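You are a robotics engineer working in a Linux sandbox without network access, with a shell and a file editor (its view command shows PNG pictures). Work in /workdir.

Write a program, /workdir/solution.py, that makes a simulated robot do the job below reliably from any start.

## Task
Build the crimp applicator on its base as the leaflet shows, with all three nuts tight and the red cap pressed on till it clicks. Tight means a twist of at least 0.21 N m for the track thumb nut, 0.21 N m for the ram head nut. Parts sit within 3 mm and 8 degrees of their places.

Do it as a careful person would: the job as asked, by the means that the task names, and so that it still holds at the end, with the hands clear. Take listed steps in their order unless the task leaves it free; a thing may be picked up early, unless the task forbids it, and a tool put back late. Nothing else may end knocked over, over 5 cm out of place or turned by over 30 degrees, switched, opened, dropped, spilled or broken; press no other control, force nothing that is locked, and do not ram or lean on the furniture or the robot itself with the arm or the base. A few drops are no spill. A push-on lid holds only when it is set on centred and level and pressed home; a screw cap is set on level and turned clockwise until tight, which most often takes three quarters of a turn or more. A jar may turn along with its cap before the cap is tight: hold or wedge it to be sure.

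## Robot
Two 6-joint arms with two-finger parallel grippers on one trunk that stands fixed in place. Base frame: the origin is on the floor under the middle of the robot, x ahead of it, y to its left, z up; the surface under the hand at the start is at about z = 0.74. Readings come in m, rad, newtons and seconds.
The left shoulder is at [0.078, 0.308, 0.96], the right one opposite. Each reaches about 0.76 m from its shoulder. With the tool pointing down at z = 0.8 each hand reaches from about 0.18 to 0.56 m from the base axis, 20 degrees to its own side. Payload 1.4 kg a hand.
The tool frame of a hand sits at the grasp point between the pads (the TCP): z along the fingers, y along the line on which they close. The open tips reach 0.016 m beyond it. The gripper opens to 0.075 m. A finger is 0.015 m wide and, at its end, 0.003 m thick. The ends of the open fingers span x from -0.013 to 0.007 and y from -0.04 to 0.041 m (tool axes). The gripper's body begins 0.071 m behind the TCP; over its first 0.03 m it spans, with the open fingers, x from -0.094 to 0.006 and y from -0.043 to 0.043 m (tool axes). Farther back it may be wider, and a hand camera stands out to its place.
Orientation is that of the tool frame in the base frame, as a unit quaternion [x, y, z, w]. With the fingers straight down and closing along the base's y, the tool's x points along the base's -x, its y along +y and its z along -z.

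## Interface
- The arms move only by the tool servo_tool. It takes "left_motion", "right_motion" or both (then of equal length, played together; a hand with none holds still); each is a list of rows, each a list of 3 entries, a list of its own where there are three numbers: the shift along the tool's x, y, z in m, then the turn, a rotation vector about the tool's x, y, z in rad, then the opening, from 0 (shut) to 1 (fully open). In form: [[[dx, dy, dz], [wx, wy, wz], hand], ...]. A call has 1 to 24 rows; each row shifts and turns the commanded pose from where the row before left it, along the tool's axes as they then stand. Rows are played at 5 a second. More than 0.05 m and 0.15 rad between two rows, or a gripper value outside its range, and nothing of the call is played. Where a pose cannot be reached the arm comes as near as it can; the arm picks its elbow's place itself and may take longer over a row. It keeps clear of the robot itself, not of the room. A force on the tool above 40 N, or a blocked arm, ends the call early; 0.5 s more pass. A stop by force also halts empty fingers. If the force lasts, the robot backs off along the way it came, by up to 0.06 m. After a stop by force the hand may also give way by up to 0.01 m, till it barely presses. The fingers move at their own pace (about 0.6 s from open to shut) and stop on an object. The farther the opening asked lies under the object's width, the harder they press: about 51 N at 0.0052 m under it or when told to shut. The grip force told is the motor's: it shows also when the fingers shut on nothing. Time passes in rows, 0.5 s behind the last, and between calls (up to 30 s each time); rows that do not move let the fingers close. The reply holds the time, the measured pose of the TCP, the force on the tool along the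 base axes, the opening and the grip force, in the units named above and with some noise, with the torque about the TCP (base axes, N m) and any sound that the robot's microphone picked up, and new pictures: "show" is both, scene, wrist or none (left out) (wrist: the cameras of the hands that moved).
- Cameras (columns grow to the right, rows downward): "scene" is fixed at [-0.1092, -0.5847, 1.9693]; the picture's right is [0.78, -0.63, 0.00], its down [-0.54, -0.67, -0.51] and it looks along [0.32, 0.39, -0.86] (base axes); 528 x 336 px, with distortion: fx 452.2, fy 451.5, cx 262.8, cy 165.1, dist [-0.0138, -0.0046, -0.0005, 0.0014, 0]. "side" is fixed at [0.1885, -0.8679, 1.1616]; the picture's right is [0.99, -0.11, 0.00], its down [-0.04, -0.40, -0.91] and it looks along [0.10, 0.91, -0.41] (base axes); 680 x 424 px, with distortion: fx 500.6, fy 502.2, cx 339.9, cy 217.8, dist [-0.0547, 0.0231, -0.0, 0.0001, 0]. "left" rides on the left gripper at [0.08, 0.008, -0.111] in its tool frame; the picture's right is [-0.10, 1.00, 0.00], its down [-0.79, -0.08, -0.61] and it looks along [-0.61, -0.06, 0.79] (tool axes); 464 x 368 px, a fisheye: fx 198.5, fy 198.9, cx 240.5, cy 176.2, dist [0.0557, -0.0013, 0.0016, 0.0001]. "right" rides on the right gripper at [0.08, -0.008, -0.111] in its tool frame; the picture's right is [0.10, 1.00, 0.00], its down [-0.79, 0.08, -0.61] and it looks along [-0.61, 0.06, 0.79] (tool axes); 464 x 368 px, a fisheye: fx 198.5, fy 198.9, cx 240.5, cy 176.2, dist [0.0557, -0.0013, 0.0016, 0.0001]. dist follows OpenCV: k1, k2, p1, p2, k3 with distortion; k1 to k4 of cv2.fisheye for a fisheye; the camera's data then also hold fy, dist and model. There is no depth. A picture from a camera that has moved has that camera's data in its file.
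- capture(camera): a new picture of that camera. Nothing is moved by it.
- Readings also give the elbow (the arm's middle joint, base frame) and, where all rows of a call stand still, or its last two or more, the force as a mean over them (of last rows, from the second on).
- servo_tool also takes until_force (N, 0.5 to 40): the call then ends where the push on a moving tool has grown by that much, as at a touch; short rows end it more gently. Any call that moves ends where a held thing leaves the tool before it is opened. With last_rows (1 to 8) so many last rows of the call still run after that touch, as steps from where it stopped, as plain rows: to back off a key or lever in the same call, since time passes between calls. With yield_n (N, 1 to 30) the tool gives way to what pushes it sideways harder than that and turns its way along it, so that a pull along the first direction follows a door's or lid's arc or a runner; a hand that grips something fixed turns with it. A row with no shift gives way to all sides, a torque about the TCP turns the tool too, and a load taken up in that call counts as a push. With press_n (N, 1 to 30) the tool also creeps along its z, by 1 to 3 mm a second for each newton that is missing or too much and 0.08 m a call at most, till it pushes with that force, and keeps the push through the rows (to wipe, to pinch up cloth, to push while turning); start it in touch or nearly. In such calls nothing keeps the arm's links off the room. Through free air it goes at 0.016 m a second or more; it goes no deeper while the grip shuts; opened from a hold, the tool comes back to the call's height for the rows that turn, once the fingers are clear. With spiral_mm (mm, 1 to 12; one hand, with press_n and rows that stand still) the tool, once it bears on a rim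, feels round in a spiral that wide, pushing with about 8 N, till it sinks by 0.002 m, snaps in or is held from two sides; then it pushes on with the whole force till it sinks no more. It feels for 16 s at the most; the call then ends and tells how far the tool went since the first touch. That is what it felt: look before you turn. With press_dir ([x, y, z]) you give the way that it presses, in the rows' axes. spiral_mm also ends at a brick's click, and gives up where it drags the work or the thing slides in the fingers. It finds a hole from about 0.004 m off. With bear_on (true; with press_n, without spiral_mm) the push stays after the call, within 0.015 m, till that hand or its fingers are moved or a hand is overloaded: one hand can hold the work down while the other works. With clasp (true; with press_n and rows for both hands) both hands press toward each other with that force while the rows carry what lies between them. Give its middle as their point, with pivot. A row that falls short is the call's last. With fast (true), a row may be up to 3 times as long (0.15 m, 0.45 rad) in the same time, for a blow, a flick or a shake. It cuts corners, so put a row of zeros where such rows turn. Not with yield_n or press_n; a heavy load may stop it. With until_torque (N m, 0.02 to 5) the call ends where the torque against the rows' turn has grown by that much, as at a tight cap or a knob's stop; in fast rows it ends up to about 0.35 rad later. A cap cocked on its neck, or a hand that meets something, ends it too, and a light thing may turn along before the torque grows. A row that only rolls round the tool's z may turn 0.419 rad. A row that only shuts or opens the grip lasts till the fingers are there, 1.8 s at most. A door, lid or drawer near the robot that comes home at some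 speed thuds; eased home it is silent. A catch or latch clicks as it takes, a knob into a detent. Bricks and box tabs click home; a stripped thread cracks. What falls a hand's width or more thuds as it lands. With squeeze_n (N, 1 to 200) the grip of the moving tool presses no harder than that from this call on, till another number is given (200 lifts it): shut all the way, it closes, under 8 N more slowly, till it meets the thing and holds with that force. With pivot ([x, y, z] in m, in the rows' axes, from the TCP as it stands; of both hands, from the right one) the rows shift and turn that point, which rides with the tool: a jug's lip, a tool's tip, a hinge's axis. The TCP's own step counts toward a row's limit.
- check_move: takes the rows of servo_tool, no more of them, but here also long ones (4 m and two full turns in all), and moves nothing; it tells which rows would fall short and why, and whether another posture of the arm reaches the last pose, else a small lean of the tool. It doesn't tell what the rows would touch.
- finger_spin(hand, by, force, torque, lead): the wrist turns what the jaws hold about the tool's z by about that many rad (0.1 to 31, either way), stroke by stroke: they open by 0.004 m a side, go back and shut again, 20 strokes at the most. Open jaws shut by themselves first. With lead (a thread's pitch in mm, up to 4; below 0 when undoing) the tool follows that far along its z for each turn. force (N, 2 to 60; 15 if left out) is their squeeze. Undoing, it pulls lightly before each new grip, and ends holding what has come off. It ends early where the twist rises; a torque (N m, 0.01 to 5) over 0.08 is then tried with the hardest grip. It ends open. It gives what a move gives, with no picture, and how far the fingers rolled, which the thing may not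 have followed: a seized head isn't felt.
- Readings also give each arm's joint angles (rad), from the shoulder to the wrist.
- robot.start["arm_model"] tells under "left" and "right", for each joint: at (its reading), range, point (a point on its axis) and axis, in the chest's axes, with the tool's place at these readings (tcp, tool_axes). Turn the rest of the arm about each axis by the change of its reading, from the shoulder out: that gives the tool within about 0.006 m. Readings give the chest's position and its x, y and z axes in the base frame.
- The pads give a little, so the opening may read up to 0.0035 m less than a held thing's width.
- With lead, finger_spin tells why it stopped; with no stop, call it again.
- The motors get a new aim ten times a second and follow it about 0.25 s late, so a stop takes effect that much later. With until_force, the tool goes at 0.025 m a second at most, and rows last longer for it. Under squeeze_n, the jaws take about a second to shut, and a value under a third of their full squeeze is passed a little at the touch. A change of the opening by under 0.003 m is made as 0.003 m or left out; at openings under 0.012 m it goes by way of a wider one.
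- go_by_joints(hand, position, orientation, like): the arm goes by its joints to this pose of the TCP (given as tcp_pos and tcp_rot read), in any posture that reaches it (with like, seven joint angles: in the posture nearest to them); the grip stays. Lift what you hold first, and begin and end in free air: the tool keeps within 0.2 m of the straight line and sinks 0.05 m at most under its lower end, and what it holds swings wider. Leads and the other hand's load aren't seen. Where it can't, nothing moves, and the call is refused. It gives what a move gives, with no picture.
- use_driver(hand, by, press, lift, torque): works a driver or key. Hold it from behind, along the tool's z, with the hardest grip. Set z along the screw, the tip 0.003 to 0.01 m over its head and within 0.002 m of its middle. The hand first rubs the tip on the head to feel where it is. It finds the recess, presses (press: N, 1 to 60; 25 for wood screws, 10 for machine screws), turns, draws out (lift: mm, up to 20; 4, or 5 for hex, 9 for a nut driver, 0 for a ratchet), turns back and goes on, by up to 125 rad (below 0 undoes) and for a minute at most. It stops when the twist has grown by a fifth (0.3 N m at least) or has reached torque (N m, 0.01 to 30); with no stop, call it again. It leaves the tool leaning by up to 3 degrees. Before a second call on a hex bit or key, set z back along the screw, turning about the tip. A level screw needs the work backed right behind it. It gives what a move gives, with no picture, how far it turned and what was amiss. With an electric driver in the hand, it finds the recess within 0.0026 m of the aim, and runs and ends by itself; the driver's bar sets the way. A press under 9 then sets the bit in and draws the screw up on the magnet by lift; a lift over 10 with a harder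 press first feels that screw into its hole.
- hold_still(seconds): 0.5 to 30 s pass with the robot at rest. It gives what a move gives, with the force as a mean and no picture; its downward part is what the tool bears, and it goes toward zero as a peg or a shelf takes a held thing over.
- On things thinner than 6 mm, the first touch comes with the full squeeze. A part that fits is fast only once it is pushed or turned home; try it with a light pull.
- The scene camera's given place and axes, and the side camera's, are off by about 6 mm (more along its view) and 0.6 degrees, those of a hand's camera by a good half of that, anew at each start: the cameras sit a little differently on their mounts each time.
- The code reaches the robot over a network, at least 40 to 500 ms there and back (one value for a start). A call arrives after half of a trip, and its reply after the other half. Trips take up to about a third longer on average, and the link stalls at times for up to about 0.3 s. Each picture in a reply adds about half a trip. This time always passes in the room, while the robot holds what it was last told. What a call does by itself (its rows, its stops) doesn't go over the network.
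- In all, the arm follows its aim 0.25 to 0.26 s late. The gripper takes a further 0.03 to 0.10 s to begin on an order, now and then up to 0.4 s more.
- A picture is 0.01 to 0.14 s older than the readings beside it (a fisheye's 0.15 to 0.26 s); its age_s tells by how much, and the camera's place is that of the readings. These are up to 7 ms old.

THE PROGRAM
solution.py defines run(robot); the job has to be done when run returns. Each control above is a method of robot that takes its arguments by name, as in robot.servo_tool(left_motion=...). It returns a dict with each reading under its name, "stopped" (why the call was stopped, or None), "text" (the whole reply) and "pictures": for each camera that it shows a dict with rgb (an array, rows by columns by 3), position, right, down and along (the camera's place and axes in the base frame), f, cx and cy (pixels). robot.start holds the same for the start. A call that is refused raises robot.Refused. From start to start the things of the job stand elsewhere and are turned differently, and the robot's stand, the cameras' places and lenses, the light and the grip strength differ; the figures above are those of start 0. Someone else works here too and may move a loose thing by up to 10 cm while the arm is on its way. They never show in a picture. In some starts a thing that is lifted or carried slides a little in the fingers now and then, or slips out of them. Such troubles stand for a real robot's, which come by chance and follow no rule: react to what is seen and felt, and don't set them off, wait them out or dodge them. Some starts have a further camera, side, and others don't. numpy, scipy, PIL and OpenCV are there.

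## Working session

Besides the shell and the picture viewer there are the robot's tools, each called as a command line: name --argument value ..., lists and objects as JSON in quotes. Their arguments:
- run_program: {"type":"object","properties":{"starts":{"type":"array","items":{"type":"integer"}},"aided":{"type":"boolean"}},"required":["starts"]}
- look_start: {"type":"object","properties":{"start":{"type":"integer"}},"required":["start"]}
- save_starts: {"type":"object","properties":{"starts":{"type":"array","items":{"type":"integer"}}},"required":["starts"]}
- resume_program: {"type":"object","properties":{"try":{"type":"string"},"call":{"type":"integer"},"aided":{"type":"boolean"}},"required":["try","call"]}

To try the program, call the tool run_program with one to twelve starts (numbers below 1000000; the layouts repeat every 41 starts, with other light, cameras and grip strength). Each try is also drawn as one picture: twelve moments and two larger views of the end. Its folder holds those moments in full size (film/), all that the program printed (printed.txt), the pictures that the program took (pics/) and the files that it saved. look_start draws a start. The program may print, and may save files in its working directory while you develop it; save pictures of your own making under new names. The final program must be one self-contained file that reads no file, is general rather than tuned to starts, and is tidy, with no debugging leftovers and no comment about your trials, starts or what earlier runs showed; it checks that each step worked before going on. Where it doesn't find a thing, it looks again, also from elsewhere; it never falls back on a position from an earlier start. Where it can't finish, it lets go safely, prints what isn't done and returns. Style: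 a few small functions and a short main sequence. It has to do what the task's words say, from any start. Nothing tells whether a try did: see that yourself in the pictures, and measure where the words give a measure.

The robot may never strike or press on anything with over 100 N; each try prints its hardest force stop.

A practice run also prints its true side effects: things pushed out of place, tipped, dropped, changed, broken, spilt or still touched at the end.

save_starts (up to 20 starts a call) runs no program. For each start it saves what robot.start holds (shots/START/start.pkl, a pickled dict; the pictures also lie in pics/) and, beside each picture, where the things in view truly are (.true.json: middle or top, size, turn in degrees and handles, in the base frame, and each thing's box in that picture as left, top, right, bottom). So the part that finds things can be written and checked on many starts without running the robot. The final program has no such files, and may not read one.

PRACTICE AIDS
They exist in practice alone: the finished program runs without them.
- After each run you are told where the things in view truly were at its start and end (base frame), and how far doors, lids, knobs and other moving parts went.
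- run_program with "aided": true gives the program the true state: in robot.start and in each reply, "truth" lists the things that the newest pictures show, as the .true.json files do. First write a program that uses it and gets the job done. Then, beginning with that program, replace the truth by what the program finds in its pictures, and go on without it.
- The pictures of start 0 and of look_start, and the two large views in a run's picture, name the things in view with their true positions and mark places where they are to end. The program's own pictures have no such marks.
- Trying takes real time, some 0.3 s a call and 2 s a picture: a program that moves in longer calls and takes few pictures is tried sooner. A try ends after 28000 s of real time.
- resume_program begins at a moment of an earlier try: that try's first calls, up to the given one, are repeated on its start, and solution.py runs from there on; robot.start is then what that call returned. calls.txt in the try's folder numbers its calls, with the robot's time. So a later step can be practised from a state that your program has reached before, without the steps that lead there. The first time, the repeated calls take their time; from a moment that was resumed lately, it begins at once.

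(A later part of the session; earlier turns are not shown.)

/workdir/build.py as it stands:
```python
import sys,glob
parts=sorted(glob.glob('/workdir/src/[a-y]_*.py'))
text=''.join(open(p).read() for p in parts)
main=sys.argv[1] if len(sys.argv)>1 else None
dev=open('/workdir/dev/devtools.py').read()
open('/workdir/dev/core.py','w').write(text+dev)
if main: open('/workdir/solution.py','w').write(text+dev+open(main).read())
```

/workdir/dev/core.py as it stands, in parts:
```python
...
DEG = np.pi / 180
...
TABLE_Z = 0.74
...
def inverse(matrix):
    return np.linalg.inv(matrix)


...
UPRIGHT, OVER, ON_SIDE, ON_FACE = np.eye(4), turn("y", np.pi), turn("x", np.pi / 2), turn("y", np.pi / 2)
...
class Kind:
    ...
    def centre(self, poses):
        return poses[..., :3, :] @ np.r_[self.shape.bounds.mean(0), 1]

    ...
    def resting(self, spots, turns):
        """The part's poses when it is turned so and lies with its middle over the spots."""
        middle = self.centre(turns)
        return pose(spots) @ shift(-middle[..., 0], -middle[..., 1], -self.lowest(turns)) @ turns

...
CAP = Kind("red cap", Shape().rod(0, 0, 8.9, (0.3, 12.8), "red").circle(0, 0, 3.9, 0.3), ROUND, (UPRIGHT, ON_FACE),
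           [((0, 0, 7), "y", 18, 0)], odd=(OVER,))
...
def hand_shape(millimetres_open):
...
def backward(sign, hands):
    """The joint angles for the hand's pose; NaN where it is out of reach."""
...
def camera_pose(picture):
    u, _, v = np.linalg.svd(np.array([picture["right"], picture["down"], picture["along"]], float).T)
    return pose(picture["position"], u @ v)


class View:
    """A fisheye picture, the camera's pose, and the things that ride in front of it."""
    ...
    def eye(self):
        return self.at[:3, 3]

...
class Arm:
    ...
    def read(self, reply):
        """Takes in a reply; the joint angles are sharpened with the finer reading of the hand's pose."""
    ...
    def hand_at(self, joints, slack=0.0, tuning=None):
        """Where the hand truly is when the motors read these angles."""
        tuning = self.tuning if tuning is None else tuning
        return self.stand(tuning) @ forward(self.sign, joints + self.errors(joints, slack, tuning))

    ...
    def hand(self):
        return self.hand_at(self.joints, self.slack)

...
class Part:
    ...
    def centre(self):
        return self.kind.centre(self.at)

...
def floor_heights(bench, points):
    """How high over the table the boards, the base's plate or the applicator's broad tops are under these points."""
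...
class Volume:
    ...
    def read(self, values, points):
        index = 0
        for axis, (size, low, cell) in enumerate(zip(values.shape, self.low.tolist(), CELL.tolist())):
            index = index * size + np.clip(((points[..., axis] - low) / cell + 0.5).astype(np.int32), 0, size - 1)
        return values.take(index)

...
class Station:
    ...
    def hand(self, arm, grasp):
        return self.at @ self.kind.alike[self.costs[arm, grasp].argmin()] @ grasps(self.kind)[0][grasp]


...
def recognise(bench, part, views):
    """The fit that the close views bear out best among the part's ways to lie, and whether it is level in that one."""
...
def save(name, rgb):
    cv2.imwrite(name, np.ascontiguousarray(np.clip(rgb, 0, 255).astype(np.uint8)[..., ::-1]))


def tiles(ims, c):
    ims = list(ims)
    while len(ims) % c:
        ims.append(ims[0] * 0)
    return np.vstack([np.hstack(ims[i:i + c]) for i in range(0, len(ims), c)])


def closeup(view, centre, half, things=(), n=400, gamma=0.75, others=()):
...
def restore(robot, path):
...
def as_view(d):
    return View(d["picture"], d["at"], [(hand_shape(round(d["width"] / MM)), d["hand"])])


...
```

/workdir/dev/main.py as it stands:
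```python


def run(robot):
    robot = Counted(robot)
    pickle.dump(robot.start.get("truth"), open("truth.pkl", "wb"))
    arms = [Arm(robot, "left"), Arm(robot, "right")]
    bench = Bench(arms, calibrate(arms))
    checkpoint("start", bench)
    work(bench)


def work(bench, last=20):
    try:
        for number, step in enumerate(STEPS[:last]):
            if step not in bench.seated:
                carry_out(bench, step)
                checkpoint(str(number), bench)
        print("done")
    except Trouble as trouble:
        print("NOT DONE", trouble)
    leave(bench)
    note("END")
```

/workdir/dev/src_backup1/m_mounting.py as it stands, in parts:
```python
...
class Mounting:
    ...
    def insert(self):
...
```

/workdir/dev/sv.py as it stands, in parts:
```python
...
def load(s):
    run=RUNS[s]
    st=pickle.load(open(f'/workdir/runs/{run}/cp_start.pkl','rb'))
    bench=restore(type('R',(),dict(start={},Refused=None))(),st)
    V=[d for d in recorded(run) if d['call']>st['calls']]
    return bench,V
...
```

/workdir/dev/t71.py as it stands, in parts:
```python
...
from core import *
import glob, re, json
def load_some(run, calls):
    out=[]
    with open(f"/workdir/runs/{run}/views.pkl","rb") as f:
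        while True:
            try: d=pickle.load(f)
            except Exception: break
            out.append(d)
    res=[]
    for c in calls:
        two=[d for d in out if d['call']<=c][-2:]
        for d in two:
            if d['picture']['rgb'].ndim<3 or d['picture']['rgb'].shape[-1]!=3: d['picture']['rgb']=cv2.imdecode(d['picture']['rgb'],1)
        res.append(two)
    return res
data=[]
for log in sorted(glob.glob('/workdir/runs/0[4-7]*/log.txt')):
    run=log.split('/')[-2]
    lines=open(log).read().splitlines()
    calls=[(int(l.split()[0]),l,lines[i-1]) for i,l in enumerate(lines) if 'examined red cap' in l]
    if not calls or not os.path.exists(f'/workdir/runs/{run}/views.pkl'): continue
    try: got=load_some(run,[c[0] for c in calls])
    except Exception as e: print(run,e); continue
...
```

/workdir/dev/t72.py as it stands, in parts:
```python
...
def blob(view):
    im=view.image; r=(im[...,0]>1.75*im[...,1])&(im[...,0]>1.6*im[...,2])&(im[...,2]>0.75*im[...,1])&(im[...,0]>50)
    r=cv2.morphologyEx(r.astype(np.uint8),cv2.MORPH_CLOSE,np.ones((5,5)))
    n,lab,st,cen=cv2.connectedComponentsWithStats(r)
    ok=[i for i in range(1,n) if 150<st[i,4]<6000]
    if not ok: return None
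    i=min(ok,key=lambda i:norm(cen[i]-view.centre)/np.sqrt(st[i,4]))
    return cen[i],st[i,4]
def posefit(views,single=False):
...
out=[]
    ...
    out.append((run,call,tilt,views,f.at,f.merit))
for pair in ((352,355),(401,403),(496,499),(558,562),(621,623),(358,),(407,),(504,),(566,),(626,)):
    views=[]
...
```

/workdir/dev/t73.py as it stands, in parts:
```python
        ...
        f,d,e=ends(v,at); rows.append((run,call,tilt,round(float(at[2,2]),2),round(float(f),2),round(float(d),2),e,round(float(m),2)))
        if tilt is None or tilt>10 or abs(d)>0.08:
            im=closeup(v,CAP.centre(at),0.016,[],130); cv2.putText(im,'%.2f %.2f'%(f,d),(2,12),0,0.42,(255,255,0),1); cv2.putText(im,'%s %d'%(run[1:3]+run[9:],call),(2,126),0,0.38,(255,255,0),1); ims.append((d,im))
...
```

View /workdir/v/a.png

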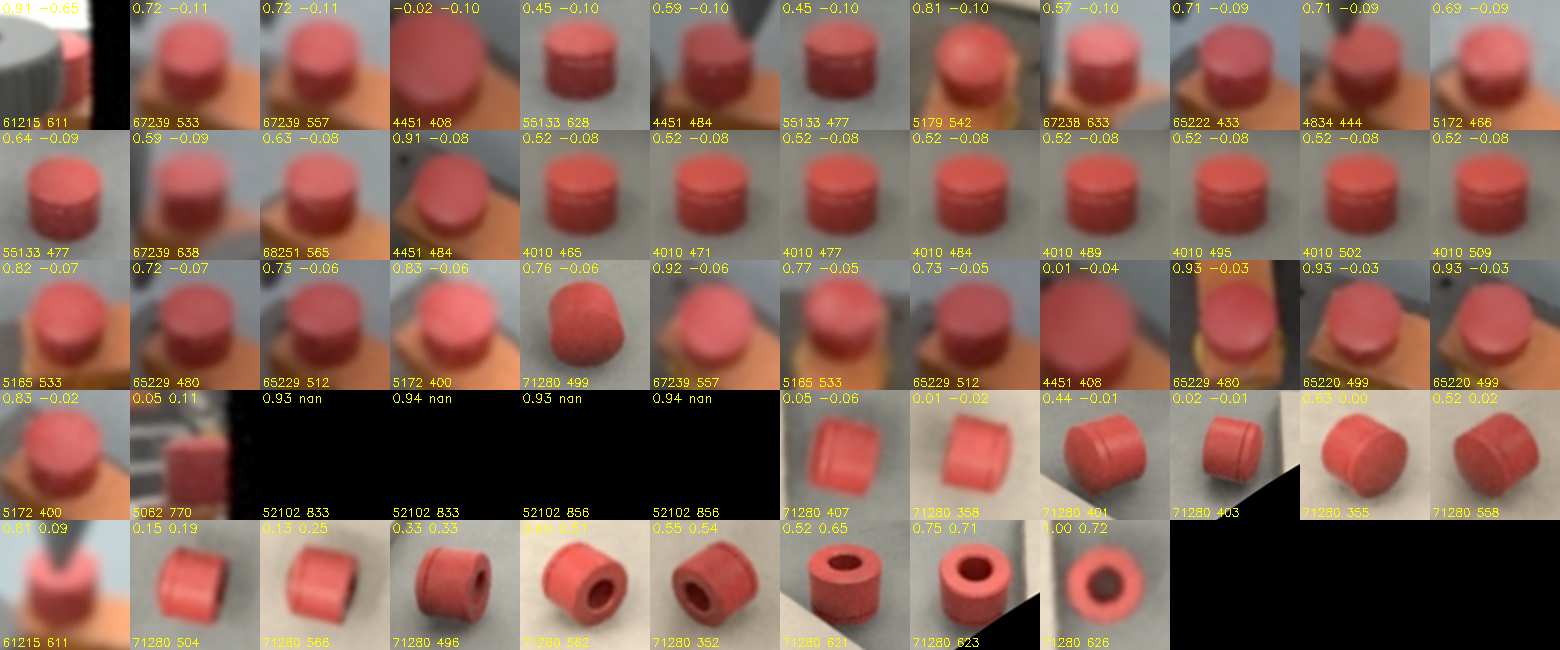

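```bash
cd /workdir && grep -n "^def note(" -A8 dev/core.py; python - <<'E'
s=open('/workdir/dev/t71.py').read()
s=s.replace("    try: got=load_some(run,[c[0] for c in calls])","    tm=[(int(l.split()[0]),float(l.split()[1])) for l in open(f'/workdir/runs/{run}/calls.txt') if l.split()[0].isdigit()]\n    try: got=load_some(run,[max(k for k,t in tm if t<=c[0]+0.51) for c in calls])")
open('/workdir/dev/t71.py','w').write(s)
E
export OMP_NUM_THREADS=1; python dev/t71.py | head -1; python dev/t72.py | tail -20; python dev/t73.py
```

```text
2875:def note(*words, **kw):
2876-    if NOTE_FILE[0] is None:
2877-        NOTE_FILE[0] = open("log.txt", "w") if "runs" in os.getcwd() else sys.stdout
2878-    print("%4d" % (time.time() - T0), *words, file=NOTE_FILE[0], flush=True, **kw)
2879-
2880-
2881-def save(name, rgb):
2882-    cv2.imwrite(name, np.ascontiguousarray(np.clip(rgb, 0, 255).astype(np.uint8)[..., ::-1]))
2883-
202
068_start243 552 no blob
068_start246 648 no blob
068_start247 551 no blob
068_start248 588 no blob
068_start250 640 no blob
068_start251 565 no blob
069_start252 627 no blob
069_start253 1133 no blob
069_start254 775 no blob
069_start255 757 no blob
069_start257 917 no blob
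069_start259 675 no blob
069_start264 875 no blob
069_start289 769 no blob
070_start267 652 no blob
070_start269 624 no blob
070_start270 826 no blob
070_start270 854 no blob
070_start302 852 no blob
67
88 [nan nan nan nan nan nan nan] [-0.01 -0.    0.32  0.65  0.82  0.9   0.98]/workdir/dev/t73.py:12: RuntimeWarning: invalid value encountered in scalar divide
  out.append((facing,1-red[0].mean()/np.median(red[1])))
```

View /workdir/v/a.png

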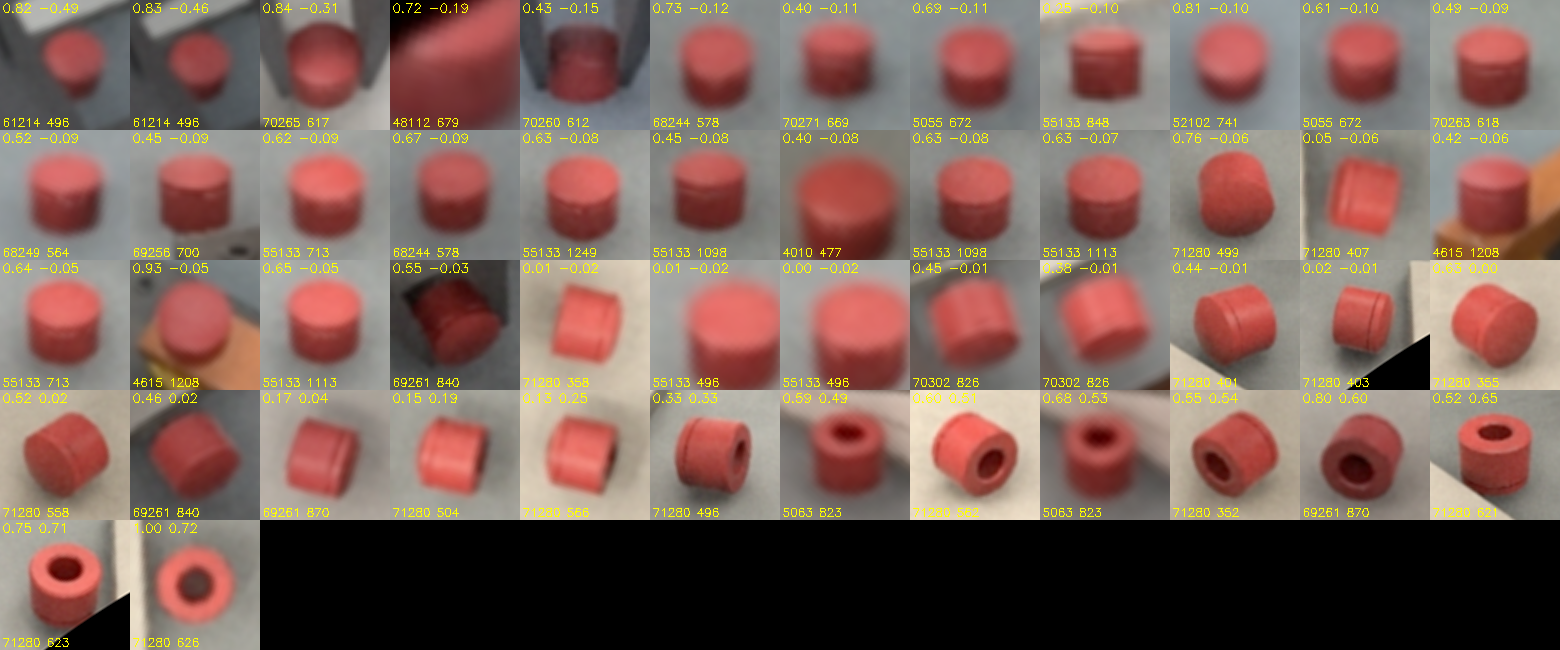

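```bash
cd /workdir && python - <<'E'
s=open('/workdir/dev/t72.py').read()
i=s.index("out=[]\nfor run"); j=s.index("for pair in")
s=s[:i]+'''out=[]
import glob
runs=sorted({r for r,c,t,_ in data if t is None or t>10}|{r for r,c,t,_ in data if r[:3] in ('069','070')})
for run in runs:
    R=[]
    with open(f"/workdir/runs/{run}/views.pkl","rb") as f:
        while True:
            try: R.append(pickle.load(f))
            except Exception: break
    prev=None; n=0
    for d in R:
        if d['load'] or d['width']<0.06: prev=None; continue
        d['picture']['rgb']=cv2.imdecode(d['picture']['rgb'],1); v=as_view(d); b=blob(v)
        if b is None or b[1]<450: prev=None; continue
        if prev is not None and n<4:
            f=posefit([prev,v])
            if f and f.merit>1.1 and CAP.centre(f.at)[2]<0.775: out.append((run,d['call'],int(np.arccos(np.clip(f.at[2,2],-1,1))/DEG),[prev,v],f.at,f.merit)); n+=1; prev=None; continue
        prev=v
'''+s[j:]
open('/workdir/dev/t72.py','w').write(s)
E
export OMP_NUM_THREADS=1; time python dev/t72.py | tail -20; sed -i 's/abs(d)>0.08/d>0.02/' dev/t73.py; python dev/t73.py
```

```text
44
34 [-0.07 -0.07 -0.05 -0.04 -0.01  0.02  0.02] [0.35 0.36 0.43 0.62 0.74 0.87 0.88]
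real	0m43.509s
user	0m42.169s
sys	0m2.122s
/workdir/dev/t73.py:12: RuntimeWarning: invalid value encountered in scalar divide
  out.append((facing,1-red[0].mean()/np.median(red[1])))
```

View /workdir/v/a.png

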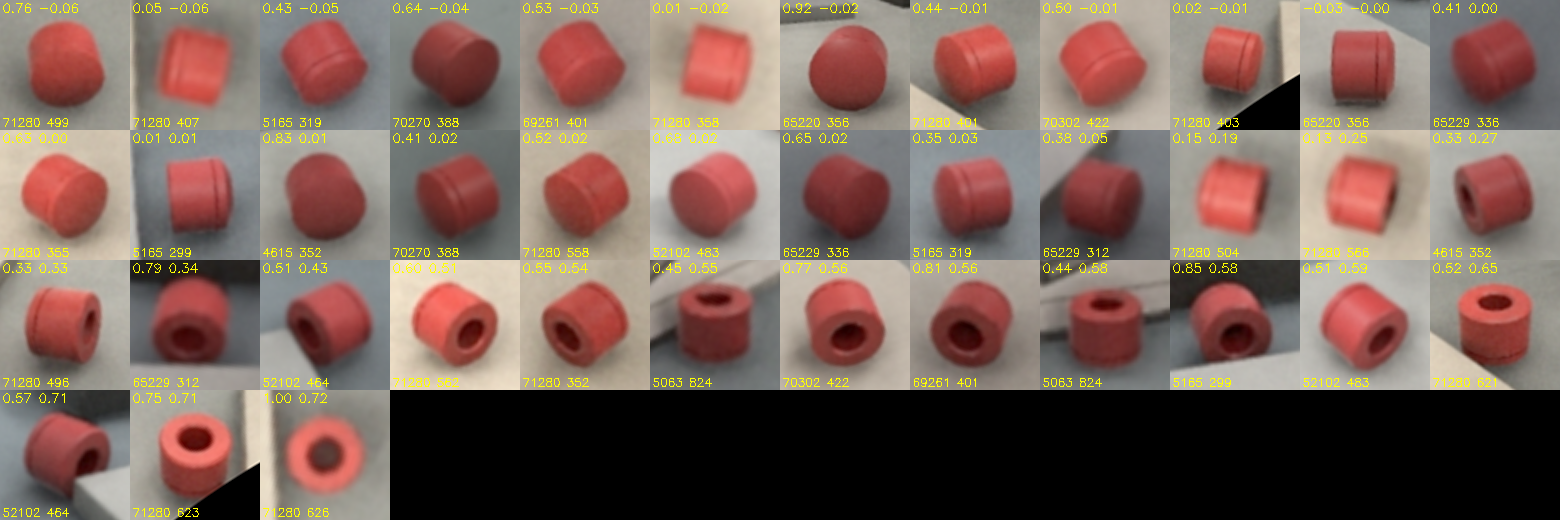

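```bash
cd /workdir && python build.py dev/main.py
```

```text
(no output)
```

run_program --starts '[280,276]'

```text
start 280: the program ran to its end; ended at 2079 s after 901 calls; force stops 0; side effects: none; picture: runs/072_start280/film.png
truly, at the start (base frame, m): applicator base middle [0.585, 0.07, 0.778], turned -90.0 degrees; track spacer middle [0.435, 0.31, 0.756], turned -90.0 degrees; drag washer middle [0.495, 0.31, 0.752], turned -90.0 degrees; track spacer middle [0.404, 0.267, 0.756], turned -179.0 degrees; drag washer middle [0.495, 0.25, 0.752], turned -90.0 degrees; feed track middle [0.44, 0.405, 0.753], turned -90.0 degrees; strip guide middle [0.51, 0.405, 0.752], turned -90.0 degrees; pivot bush middle [0.627, 0.31, 0.754], turned -90.0 degrees; feed lever middle [0.602, 0.44, 0.753], turned 64.0 degrees; applicator ram middle [0.586, -0.125, 0.8], turned -90.0 degrees; wire anvil middle [0.54, -0.167, 0.761], turned 15.0 degrees; wire crimper middle [0.627, -0.215, 0.779], turned -90.0 degrees; insulation anvil middle [0.391, -0.289, 0.753], turned -71.0 degrees; insulation crimper middle [0.627, -0.285, 0.779], turned -90.0 degrees; wire dial middle [0.496, -0.159, 0.753], turned -93.0 degrees; insulation dial middle [0.425, -0.149, 0.753], turned -141.0 degrees
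truly, at the end (base frame, m): applicator base middle [0.585, 0.07, 0.778], turned -90.0 degrees; track spacer middle [0.57, 0.09, 0.766], turned 89.0 degrees; drag washer middle [0.569, 0.15, 0.794], turned 87.0 degrees; track spacer middle [0.569, 0.15, 0.766], turned -18.0 degrees; drag washer middle [0.569, 0.09, 0.794], turned -128.0 degrees; feed track middle [0.569, 0.11, 0.779], turned -90.0 degrees; strip guide middle [0.569, 0.121, 0.786], turned -90.0 degrees; pivot bush middle [0.621, 0.14, 0.764], turned -114.0 degrees; feed lever middle [0.621, 0.113, 0.775], turned -90.0 degrees; applicator ram middle [0.589, 0.02, 0.824], turned -90.0 degrees; wire anvil middle [0.582, 0.02, 0.773], turned -91.0 degrees; wire crimper middle [0.581, 0.02, 0.826], turned -90.0 degrees; insulation anvil middle [0.56, 0.02, 0.773], turned -90.0 degrees; insulation crimper middle [0.559, 0.021, 0.826], turned -90.0 degrees; wire dial middle [0.616, 0.02, 0.847], turned -50.0 degrees; insulation dial middle [0.616, 0.021, 0.857], turned -88.0 degrees
strip guide: stopped in row 8 (left hand): the held thing left the tool; the commanded pose is now the measured one
done

start 276: the program ran to its end; ended at 2278 s after 1059 calls; force stops 0; side effects: none; picture: runs/072_start276/film.png
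truly, at the start (base frame, m): applicator base middle [0.585, -0.03, 0.778], turned -90.0 degrees; track spacer middle [0.391, 0.21, 0.752], turned 65.0 degrees; drag washer middle [0.495, 0.21, 0.752], turned -90.0 degrees; track spacer middle [0.447, 0.098, 0.75], turned 4.0 degrees; drag washer middle [0.568, 0.344, 0.752], turned 107.0 degrees; feed track middle [0.44, 0.305, 0.753], turned -90.0 degrees; strip guide middle [0.51, 0.305, 0.752], turned -90.0 degrees; pivot bush middle [0.63, 0.174, 0.754], turned -171.0 degrees; feed lever middle [0.531, 0.388, 0.75], turned 179.0 degrees; applicator ram middle [0.586, -0.225, 0.8], turned -90.0 degrees; wire anvil middle [0.412, -0.191, 0.761], turned 33.0 degrees; wire crimper middle [0.627, -0.315, 0.779], turned -90.0 degrees; insulation anvil middle [0.378, -0.432, 0.753], turned -110.0 degrees; insulation crimper middle [0.627, -0.385, 0.779], turned -90.0 degrees; wire dial middle [0.497, -0.181, 0.753], turned -32.0 degrees; insulation dial middle [0.482, -0.299, 0.753], turned 116.0 degrees
truly, at the end (base frame, m): applicator base middle [0.585, -0.03, 0.778], turned -90.0 degrees; track spacer middle [0.57, 0.051, 0.766], turned -41.0 degrees; drag washer middle [0.57, 0.05, 0.794], turned 175.0 degrees; track spacer middle [0.57, -0.009, 0.766], turned 46.0 degrees; drag washer middle [0.57, -0.01, 0.794], turned 174.0 degrees; feed track middle [0.569, 0.009, 0.779], turned -90.0 degrees; strip guide middle [0.571, 0.021, 0.786], turned -90.0 degrees; pivot bush middle [0.622, 0.04, 0.764], turned 165.0 degrees; feed lever middle [0.621, 0.013, 0.775], turned -89.0 degrees; applicator ram middle [0.589, -0.08, 0.824], turned -90.0 degrees; wire anvil middle [0.582, -0.08, 0.773], turned 91.0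 degrees; wire crimper middle [0.582, -0.08, 0.826], turned -90.0 degrees; insulation anvil middle [0.56, -0.08, 0.773], turned 90.0 degrees; insulation crimper middle [0.56, -0.08, 0.826], turned -90.0 degrees; wire dial middle [0.616, -0.08, 0.847], turned -85.0 degrees; insulation dial middle [0.616, -0.079, 0.857], turned -152.0 degrees
feed lever: the feed lever is not under the hand
feed lever: the feed lever is not where it was
red cap: the red cap is not where it was
done
```

```bash
cd /workdir && cp final_v2.py solution.py && awk '/STEP 6 /,/STEP 7 /' runs/072_start280/log.txt | cut -c1-220 | grep -v "reach\|lower" | head -50; echo ------; awk '/STEP 6 /,/STEP 8 /' runs/072_start276/log.txt | cut -c1-220 | grep -v "reach\|lower" | head -70
```

```text
 316 STEP 6 red cap attempt 0
 322   lag [ -6.74   1.68 -14.53   0.31   1.69   0.05] [-3.7  1.1 -0.6]
 324   choices 26 [(2.16, 0.84, 0.87, 'L', 0), (2.16, 0.84, 0.87, 'L', 0), (2.15, 0.83, 0.87, 'L', 0), (2.01, 0.83, 0.87, 'L', 0)]
 324   examined red cap 0.84 like 0.87 112 moved 1.2 True 
 328 rake left [-27.5   47.63   0.  ] tilt [48. 48.] 0.016 [-0.64  0.37]
 331   hover 0.71 like 0.87 56 [-0.77 -0.99 -0.33 -0.   -0.05  0.  ]
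 337   lag [ 4.26  0.06 15.15 -0.17 -1.71 -0.06] [-0.6 -0.5  0.2]
 343   choices 16 [(2.24, 0.84, 0.89, 'L', 0), (2.24, 0.84, 0.89, 'L', 0), (2.24, 0.84, 0.89, 'L', 0), (2.22, 0.83, 0.89, 'L', 0)]
 343   examined red cap 0.84 like 0.89 112 moved 1.6 True 
 344 plan red cap share 0.0 lean 0 6.0 [('left', 0, 0, -37.5, 0, [0.62, 0.14, 0.78], [0.0, 0.0, 1.0])]
 347   hover 0.76 like 0.81 56 [-0.33 -0.58 -0.43 -0.01 -0.01  0.  ]
 350   shut [-0.68 -0.7  -0.15  0.04 -0.27  0.01] width 16.9 of 18.0
 350   held 0.57 like 0.73 31 [-2.32 -0.01 -0.45 -0.05  0.36  0.04]
 352   lifted [-1.46 -0.22 30.94  0.14  0.64 -0.09] [ 0.5  0.7 -0.7] w 16.9
 354   base 0.51 472 [ 0.3   1.43  0.61  0.23 -0.03  0.04]
 354   held 0.59 like 0.79 31 [-0.32 -0.1  -0.14  0.04 -0.7  -0.03]
 356   base 0.48 461 [-0.09  1.65 -1.09  0.16 -0.09  0.24]
 356   held 0.64 like 0.77 31 [ 0.26  0.12  0.09 -0.1   0.7   0.07]
 358   peck aim [-0.02 -0.02  0.  ] got [-1.69  0.29  0.22] h -2.0 F [-3.2  0.4  6.5]
 359   base first 0.25 0.42 0.25
 359   base 0.42 456 [-1.3   1.18 -2.6   0.11  0.19  0.09]
 360   held 0.57 like 0.72 26 [-0.18  0.07  0.05 -0.01 -0.59  0.01]
 360   depth by camera 0.1
 362   peck aim [ 0.55 -0.12  0.  ] got [ 0.2 -0.4 -0.2] h -9.2 F [0.3 0.1 2.1]
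 364    ['heard: snap']
 364   press 5 [ 0.79 -0.72 -0.12] h -1.2 F [ 0.  -0.7  7.8]
 366   base 0.47 524 [-0.21  0.36  0.63 -0.01 -0.16  0.13]
 366   seat 48 [0.11 0.05 0.73 0.68 0.38 0.  ] like 0.64 [0.53 0.34 0.27 0.33 0.29]
 366 CHECKPOINT 6 294
 366 STEP 7 feed track attempt 0
------
 429 STEP 6 red cap attempt 0
 435   choices 26 [(2.12, 0.81, 0.87, 'L', 0), (2.12, 0.81, 0.87, 'L', 0), (2.12, 0.81, 0.87, 'L', 0), (1.95, 0.81, 0.87, 'L', 0)]
 435   examined red cap 0.81 like 0.87 113 moved 1.1 True 
 439 rake left [-47.63  27.5    0.  ] tilt [52. 38.] 0.016 [-0.79 -0.  ]
 443   hover 0.7 like 0.78 52 [-1.15 -1.61  0.39  0.01 -0.04  0.  ]
 454   choices 43 [(0.88, 0.34, 0.42, 'L', 89), (0.87, 0.34, 0.42, 'L', 89), (0.87, 0.34, 0.42, 'L', 89), (0.84, 0.33, 0.4, 'L', 89)]
 454   examined red cap 0.34 like 0.42 110 moved 32.5 True 
 454 TROUBLE the red cap is not where it was 
 454 STEP 6 red cap attempt 1
 459 search 0.4914474451299241 0.5195484036713643 612 [ 0.59 -0.04  0.74]
 474 board 0.7750433715871765 [ 0.05  0.53 -0.    0.   -0.    0.02]
 491 board 0.4940199794444814 [-0.23 -0.9   0.01  0.01  0.01  0.16]
 505 parts red cap 0.92 [97,105] t6 | feed track 0.82 [-147,335] t0 | strip guide 1.06 [-77,336] t0 | drag washer 1.13 [-91,241] t0 | drag washer 1.08 [-19,376] t0 | thumb nut 1.00 [-26,240] t0 | thumb nut 0.93 [17,299] 
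 519   choices 26 [(2.18, 0.83, 0.86, 'L', 0), (2.18, 0.83, 0.86, 'L', 0), (2.18, 0.83, 0.86, 'L', 0), (1.99, 0.83, 0.87, 'L', 0)]
 519   examined red cap 0.83 like 0.86 111 moved 1.3 True 
 519 plan red cap share 0.0 lean 0 10.4 [('left', 0, 0, -45.0, 0, [0.62, 0.03, 0.78], [0.0, 0.0, 1.0])]
 523   hover 0.65 like 0.78 51 [ 0.34  0.17  0.19  0.02 -0.    0.  ]
 525   shut [-1.05  1.58 -0.1  -0.23 -0.22 -0.25] width 16.8 of 18.0
 526   held 0.58 like 0.84 33 [-0.45  0.04 -0.2   0.01 -0.57 -0.01]
 527   lifted [ 3.31  1.28 38.98 -0.01 -0.95  0.37] [ 2.3 -1.  -0.4] w 16.8
 530   base 0.46 621 [ 0.1  -0.68 -0.25 -0.42 -0.38 -0.05]
 530   held 0.56 like 0.69 33 [ 0.13  0.01  0.08  0.03  0.71 -0.03]
 532   base 0.42 552 [ 0.25  0.59 -0.45 -0.31 -0.06  0.25]
 532   held 0.62 like 0.79 33 [-0.01 -0.01 -0.08 -0.11 -0.29  0.11]
 534    ['heard: snap']
 534   peck aim [ 0.08 -0.1   0.  ] got [-0.63 -0.58 -0.2 ] h -9.2 F [ 1.3 -1.2  3.3]
 536   base 0.43 527 [ 0.23  0.3  -0.01 -0.37 -0.18 -0.02]
 536   seat 53 [ 0.14 -0.    0.9   0.74  0.61 -0.  ] like 0.66 [0.55 0.43 0.31 0.34 0.25]
 536 CHECKPOINT 6 423
 536 STEP 7 feed track attempt 0
 542   choices 18 [(1.45, 0.45, 0.74, 'L', 0), (1.32, 0.42, 0.8, 'f', 2), (1.28, 0.34, 0.7, 'L', 0), (1.06, 0.31, 0.55, 'L', 1)]
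 542   examined feed track 0.45 like 0.74 234 moved 1.3 True 
 543 plan feed track share 0.0 lean 0 15.3 [('left', 1, 0, 0.0, 0, [0.43, 0.04, 0.74], [0.0, 0.0, 1.0]), ('right', 2, 3, -45.0, 0, [0.57, 0.02, 0.78], [0.0, 0.0, 1.0])]
 546   hover 0.45 like 0.80 105 [-1.22 -1.01 -1.36  0.01 -0.01 -0.37]
 548   shut [-0.   -1.05  0.73  0.33 -0.16  0.07] width 41.6 of 42.0
 549   held 0.51 like 0.80 98 [-0.18  0.26  0.79 -0.04 -0.47 -0.22]
 550   lifted [-2.92 -0.08 31.93 -0.26  0.46  0.08] [ 0.8  1.1 -3.5] w 41.6
 550   ends 1.31 0.78 96
 554   held 0.47 like 0.78 98 [ 0.06  0.   -0.01  0.11  0.09 -0.03]
 555   set down [-1.02  1.44 -1.88  0.12  0.54  0.19] [ 0.6 -1.   1.3]
 562   choices 10 [(1.78, 0.62, 0.84, 'L', 0), (1.72, 0.62, 0.84, 'L', 0), (1.54, 0.53, 0.87, 'f', 3), (1.48, 0.53, 0.87, 'f', 3)]
 562   examined feed track 0.62 like 0.84 206 moved 1.1 True 
 563 plan feed track share 0.0 lean 0 9.3 [('right', 2, 3, -45.0, 0, [0.57, 0.02, 0.78], [0.0, 0.0, 1.0])]
 567   hover 0.37 like 0.66 100 [-1.77 -0.39 -1.99  0.03 -0.14 -1.12]
 569   shut [-0.54 -1.04 -1.13 -0.16 -0.03 -0.07] width 41.6 of 42.0
 570   slid? 0.41/0.58 0.45/0.56 [-0.83 -0.15  1.51  0.02 -0.2  -0.74]
 570   held 0.41 like 0.58 79 [-0.03 -0.16  0.22  0.06 -0.04 -0.49]
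 571   lifted [-7.78 -7.82 22.94 -1.78  2.16 -0.17] [ 1.1  0.6 -4.2] w 41.6
 571   ends 1.02 0.65 73
 573   lag [ -3.17  -3.04 -11.44  -1.49   1.06  -0.52] [-2.8 -0.8 -3.2]
 574   base 0.52 242 [ 0.61 -0.95  1.4   0.1  -0.15  0.02]
 574   slid? 0.32/0.32 0.36/0.52 [-1.65 -0.07  3.24  0.11  1.23 -0.17]
 574   held 0.32 like 0.32 80 [-0.37  0.14 -0.03 -0.49 -0.63  0.46]
 576   peck aim [ 0.05 -0.15 -0.05] got [-0.78 -2.3  -0.28] h -17.2 F [2.6 0.  2.5]
 582   base 0.43 443 [ 0.08 -0.94  0.36 -0.   -0.14 -0.  ]
 582   seat 66 [ 0.05  0.12 -0.81 -0.83 -0.21 -0.38] like 0.33 [0.29 0.14 0.3  0.09 0.16 0.21 0.11 0.17 0.15 0.2  0.22 0.14 0.14 0.14 0.1 ]
 582   ends 0.73 0.81 64
 585   base 0.5 486 [-0.1   1.47  1.48  0.1  -0.22  0.04]
 586   seat 79 [-0.03 -0.13 -1.25 -0.24  3.2   0.12] like 0.87 [0.54 0.13 0.27 0.25 0.15 0.16 0.17 0.11 0.13 0.12 0.13 0.12 0.09 0.19 0.12]
 586   ends 1.39 0.80 65
 586 CHECKPOINT 7 472
 586 STEP 8 strip guide attempt 0
```

```bash
cd /workdir && grep -n "def restore" -A22 dev/core.py; grep CHECKPOINT runs/072_start280/log.txt | head -9; grep -n "class Kind" -A52 src/b_models.py
```

```text
2935:def restore(robot, path):
2936-    state = pickle.load(open(path, "rb")) if isinstance(path, str) else path
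2937-    robot = Counted(robot, state["calls"])
2938-    robot.pics = state.get("pics") or {s: pickle.load(open("/workdir/shots/37/start.pkl", "rb"))["pictures"][s] for s in ("left", "right")}
2939-    arms = []
2940-    for d in state["arms"]:
2941-        a = Arm.__new__(Arm); a.heard = ""; a.trail, a.setbacks, a.errand, a.adrift = [], [], np.eye(4), 9; a.__dict__.update(d, robot=robot, load=None, reply=robot.start); arms.append(a)
2942-        pic = robot.pics[a.side]
2943-        a.sight = View(dict(pic, rgb=np.zeros(pic.get("shape", pic["rgb"].shape), np.uint8)), a.told_mount)
2944-    bench = Bench(arms, state["first_base"])
2945-    kinds = {s.kind.name: s.kind for s in STEPS}
2946-    bench.base, bench.boards, bench.stale = state["base"], state["boards"], state.get("stale", False)
2947-    bench.loose = [Part(kinds[n], at, *(rest or [1.0])) for n, at, *rest in state["loose"]]
2948-    bench.seated = [STEPS[i] for i in state["seated"]]
2949-    return bench
2950-
2951-
2952-def note_parts(bench, parts=None):
2953-    note("parts", " | ".join("%s %.2f %s t%.0f" % (p.kind.name, p.merit, str((carry(inverse(bench.first_base), p.centre)[:2] / MM).round().astype(int).tolist()).replace(" ", ""),
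2954-                                                    np.arccos(np.clip(p.at[2, 2], -1, 1)) / DEG) for p in parts or bench.loose))
2955-
2956-
2957-def truth_note(bench, arm, kind, at):
  72 CHECKPOINT start 56
 158 CHECKPOINT 0 118
 190 CHECKPOINT 1 145
 219 CHECKPOINT 2 171
 255 CHECKPOINT 3 203
 286 CHECKPOINT 4 227
 316 CHECKPOINT 5 252
 366 CHECKPOINT 6 294
 407 CHECKPOINT 7 325
58:class Kind:
59-    """A sort of part: z is up when it sits in its place, and 0 at its underside."""
60-    name: str
61-    shape: Shape
62-    alike: np.ndarray  # the poses in which it looks and works as it does unturned
63-    rests: tuple       # the ways in which it lies still on a table
64-    pinches: tuple     # where fingers take it: point, closing axis, width, cost
65-    lift: float = 30   # how far it is raised to be clear of a holder
66-    weight: float = 0  # in N, where it is enough to bend the arm
67-    slop: int = 2      # by how many steps of tilt it may lean when let go of, and still settle as meant
68-    odd: tuple = ()    # further ways in which it may be found, but is never set down
69-
70-    @property
71-    def is_round(self):
72-        return len(self.alike) >= len(ROUND)
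73-
74-    @property
75-    def size(self):
76-        return norm(np.ptp(self.shape.bounds, axis=0))
77-
78-    @property
79-    def is_tall(self):
80-        return self.shape.bounds[1, 2] > 50 * MM
81-
82-    @property
83-    def ways(self):
84-        return *self.rests, *self.odd
85-
86-    def stands(self, way):
87-        """Whether this one of its ways has a tall part on its narrow end."""
88-        return self.is_tall and self.ways[way] is UPRIGHT
89-
90-    def centre(self, poses):
91-        return poses[..., :3, :] @ np.r_[self.shape.bounds.mean(0), 1]
92-
93-    def lowest(self, poses):
94-        return carry(poses, self.shape.vertices)[..., 2].min(-1)
95-
96-    def resting(self, spots, turns):
97-        """The part's poses when it is turned so and lies with its middle over the spots."""
98-        middle = self.centre(turns)
99-        return pose(spots) @ shift(-middle[..., 0], -middle[..., 1], -self.lowest(turns)) @ turns
100-
101-    def squared(self, at):
102-        """The same pose of a round part, with its y axis level."""
103-        return at @ turn("z", np.arctan2(-at[2, 1], -at[2, 0])) if self.is_round else at
104-
105-
106-def either_way_up(alike, height):
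107-    return products(alike, [UPRIGHT, shift(z=height * MM) @ OVER])
108-
109-
110-def ring(name, radius, height, colour):
```

```bash
cd /workdir && grep -n "def read(self, reply" -A22 src/e_arm.py; grep -n "def look(self" -A12 src/e_arm.py; grep -n "def hand_at" -A10 src/e_arm.py;  grep -n "told_mount" src/*.py; grep -n "^def backward" -A6 src/a_geometry.py src/e_arm.py src/c_hand.py; grep -n "^class Part" -A26 src/g_bench.py
```

```text
29:    def read(self, reply):
30-        """Takes in a reply; the joint angles are sharpened with the finer reading of the hand's pose."""
31-        self.reply = reply
32-        angles = np.array(reply[self.side + "_joint angles"])[[0, 1, 3, 4, 5, 6]] - [0, 0, 0, 0, np.pi / 2, 0]
33-        joints = angles * [self.sign, 1, 1, 1, self.sign, self.sign]
34-        told = pose(reply[self.side + "_tcp_pos"], Rotation.from_quat(reply[self.side + "_tcp_rot"]).as_matrix())
35-        noise = np.r_[spread(0.1, 0.07), np.full(6, 0.04 * DEG)]
36-        rates = np.vstack([jacobian(self.sign, joints), np.eye(6)]) / noise[:, None]
37-        errors = np.r_[gap(told, forward(self.sign, joints)), np.zeros(6)] / noise
38-        self.pass_through(joints + np.linalg.lstsq(rates, errors, rcond=None)[0])
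39-        self.width, self.force = reply[self.side + "_width"], np.array(reply[self.side + "_wrist_force"])
40-
41-    def call(self, tool, **arguments):
42-        try:
43-            reply = getattr(self.robot, tool)(**arguments)
44-        except self.robot.Refused as refusal:
45-            raise Trouble(f"the {self.side} arm refused a move: {refusal}") from None
46-        self.adrift += 1
47-        self.heard += " ".join(line for line in reply["text"].split("\n") if line.startswith("heard"))
48-        if "heard" in reply["text"]:
49-            note("  ", [line for line in reply["text"].split("\n") if "heard" in line])
50-        return reply
51-
124:    def look(self):
125-        """A picture from the hand's camera, taken again if the arm had not come to rest."""
126-        for _ in range(4):
127-            before = self.joints
128-            reply = self.call("servo_tool", **{self.side + "_motion": [[[0, 0, 0], [0, 0, 0], self.grip]]}, show="wrist")
129-            self.read(reply)
130-            if np.abs(self.joints - before).max() < 0.5 * DEG:
131-                break
132-            note("  not at rest", (self.joints - before) / DEG)
133-        picture = reply["pictures"][self.side]
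134-        record(self, reply)
135-        riders = [(hand_shape(round(self.width / MM)), self.hand)]
136-        if self.load:
66:    def hand_at(self, joints, slack=0.0, tuning=None):
67-        """Where the hand truly is when the motors read these angles."""
68-        tuning = self.tuning if tuning is None else tuning
69-        return self.stand(tuning) @ forward(self.sign, joints + self.errors(joints, slack, tuning))
70-
71-    def joints_for(self, hands):
72-        """The motors' angles for these true poses. The elbow's error goes as 1 / bend, which is solved for outright."""
73-        true = joints = backward(self.sign, inverse(self.stand(self.tuning)) @ hands)
74-        for _ in range(3):
75-            errors = self.errors(joints, 0.0, self.tuning)
76-            true_bend, bend, error = true[..., 2] - ELBOW_BEND, joints[..., 2] - ELBOW_BEND, errors[..., 2]
src/e_arm.py:26:        self.told_mount = inverse(self.aim) @ camera_pose(robot.start["pictures"][side])
src/e_arm.py:27:        self.sight = View(robot.start["pictures"][side], self.told_mount)
src/e_arm.py:107:        return nudged(self.told_mount, self.tuning[24:])
src/f_calibrate.py:104:            cameras = arm.hand_at(joints, slack, tuning) @ nudged(arm.told_mount, tuning[24:])
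src/f_calibrate.py:115:                parts.append(weight @ gap(nudged(arm.told_mount, tuning[24:]) @ seen, np.eye(4)))
src/c_hand.py:70:def backward(sign, hands):
src/c_hand.py-71-    """The joint angles for the hand's pose; NaN where it is out of reach."""
src/c_hand.py-72-    wrist = hands @ inverse(WRIST_TO_TCP)
src/c_hand.py-73-    x, y, z = np.moveaxis(wrist[..., :3, 3] - shoulder(sign), -1, 0)
src/c_hand.py-74-    swing = np.arctan2(y, x)
src/c_hand.py-75-    axes = turn("z", -swing) @ wrist
src/c_hand.py-76-    slope = np.arctan2(axes[..., 0, 2], axes[..., 2, 2]) % (2 * np.pi)
9:class Part:
10-    kind: Kind
11-    at: np.ndarray              # where it lies loose, or lay last
12-    merit: float = 0.0          # how well the pictures showed it there; 0 while its place is not known
13-    level: bool = True          # whether it lies in one of its ways, and does not lean on something
14-    rivals: tuple = ()          # merits and poses of the other ways in which a survey could read it there
15-    sure: bool = False          # whether the last close look left no doubt about it
16-    fell: np.ndarray = None     # where it came down on the applicator, if it did
17-    in_hand: np.ndarray = None  # where it is in the hand that holds it
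18-    as_taken: np.ndarray = None  # where it was taken to be when the fingers shut
19-    tries: int = 0              # how often it has been tried in its place since then
20-
21-    @property
22-    def shape(self):
23-        return self.kind.shape
24-
25-    @property
26-    def centre(self):
27-        return self.kind.centre(self.at)
28-
29-    @property
30-    def is_perched(self):
31-        """Whether it is thought to be on the applicator, where it fell."""
32-        return self.fell is not None and norm((self.centre - self.kind.centre(self.fell))[:2]) < PERCH_RADIUS
33-
34-
35-class Bench:
```

```bash
cd /workdir && cat > dev/t74.py <<'E'
import sys; sys.path.insert(0,'/workdir/dev')
from t37 import *
import json
from PIL import Image
bench=restore(Rb,'runs/072_start280/cp_5.pkl'); arm=bench.arms[0]
part=[p for p in bench.loose if p.kind is CAP][0]
def view_of(n):
    p=f'/workdir/runs/071_start280/pics/{n}_left'; j=json.load(open(p+'.json')); j['rgb']=np.asarray(Image.open(p+'.png').convert('RGB'))
    joints=backward(arm.sign,camera_pose(j)@inverse(arm.told_mount)); hand=arm.hand_at(joints)
    return View(j,hand@arm.mount,[(hand_shape(75),hand)])
def blob(view):
    im=view.image; r=(im[...,0]>1.75*im[...,1])&(im[...,0]>1.6*im[...,2])&(im[...,2]>0.7*im[...,1])&(im[...,0]>50)
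    n,lab,st,cen=cv2.connectedComponentsWithStats(r.astype(np.uint8)); i=1+st[1:,4].argmax(); return cen[i]
ims=[]
for pair in ((313,317),(317,320),(328,332),(352,355),(401,403),(496,499),(558,562),(621,623)):
    views=[view_of(n) for n in pair]
    rays=[v.rays(blob(v)) for v in views]
    c=np.linalg.solve(sum(np.eye(3)-np.outer(r,r) for r in rays),sum((np.eye(3)-np.outer(r,r))@v.eye for r,v in zip(rays,views)))
    for start in (UPRIGHT,):
        part.at=CAP.resting(np.r_[c[:2],TABLE_Z+floor_heights(bench,c[None])[0]],start); part.merit=0.8; part.rivals=()
        print(pair,c.round(3))
        f,level=recognise(bench,part,views)
        ims+=[closeup(v,CAP.centre(f.at),0.02,[(part.shape,f.at)],200) for v in views]
save('v/a.png',tiles(ims,8))
E
time OMP_NUM_THREADS=1 python dev/t74.py
```

```text
(313, 317) [0.72 0.15 0.75]
   0   choices 16 [(2.17, 0.83, 0.87, 'L', 0), (2.17, 0.83, 0.87, 'L', 0), (2.17, 0.83, 0.87, 'L', 0), (1.96, 0.83, 0.87, 'L', 0)]
(317, 320) [0.73 0.14 0.74]
   1   choices 16 [(2.11, 0.78, 0.87, 'L', 0), (2.11, 0.78, 0.87, 'L', 0), (2.11, 0.77, 0.87, 'L', 0), (1.9, 0.78, 0.87, 'L', 0)]
(328, 332) [0.67 0.17 0.75]
   3   choices 46 [(1.71, 0.59, 0.69, 'L', 179), (1.71, 0.59, 0.69, 'L', 179), (1.7, 0.58, 0.69, 'L', 179), (1.69, 0.58, 0.69, 'L', 179)]
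(352, 355) [0.42 0.28 0.76]
   3   choices 16 [(1.92, 0.69, 0.88, 'L', 90), (1.91, 0.69, 0.88, 'L', 90), (1.91, 0.69, 0.88, 'L', 90), (1.74, 0.72, 0.88, 'f', 90)]
(401, 403) [0.43 0.21 0.75]
   5   choices 47 [(1.3, 0.26, 0.64, 'L', 0), (1.3, 0.27, 0.64, 'L', 0), (1.3, 0.27, 0.64, 'L', 0), (1.24, 0.24, 0.6, 'L', 0)]
(496, 499) [0.42 0.19 0.75]
   6   choices 16 [(1.52, 0.54, 0.71, 'L', 90), (1.52, 0.54, 0.71, 'L', 90), (1.52, 0.54, 0.71, 'L', 90), (1.37, 0.55, 0.71, 'f', 90)]
(558, 562) [0.42 0.29 0.76]
   7   choices 16 [(1.75, 0.61, 0.79, 'L', 90), (1.75, 0.61, 0.79, 'L', 90), (1.75, 0.61, 0.79, 'L', 90), (1.58, 0.62, 0.8, 'f', 92)]
(621, 623) [0.43 0.21 0.75]
   7   choices 18 [(2.06, 0.63, 0.91, 'L', 179), (2.06, 0.63, 0.91, 'L', 179), (1.84, 0.63, 0.91, 'f', 179), (1.84, 0.63, 0.91, 'f', 179)]
real	0m8.505s
user	0m8.232s
sys	0m0.195s
```

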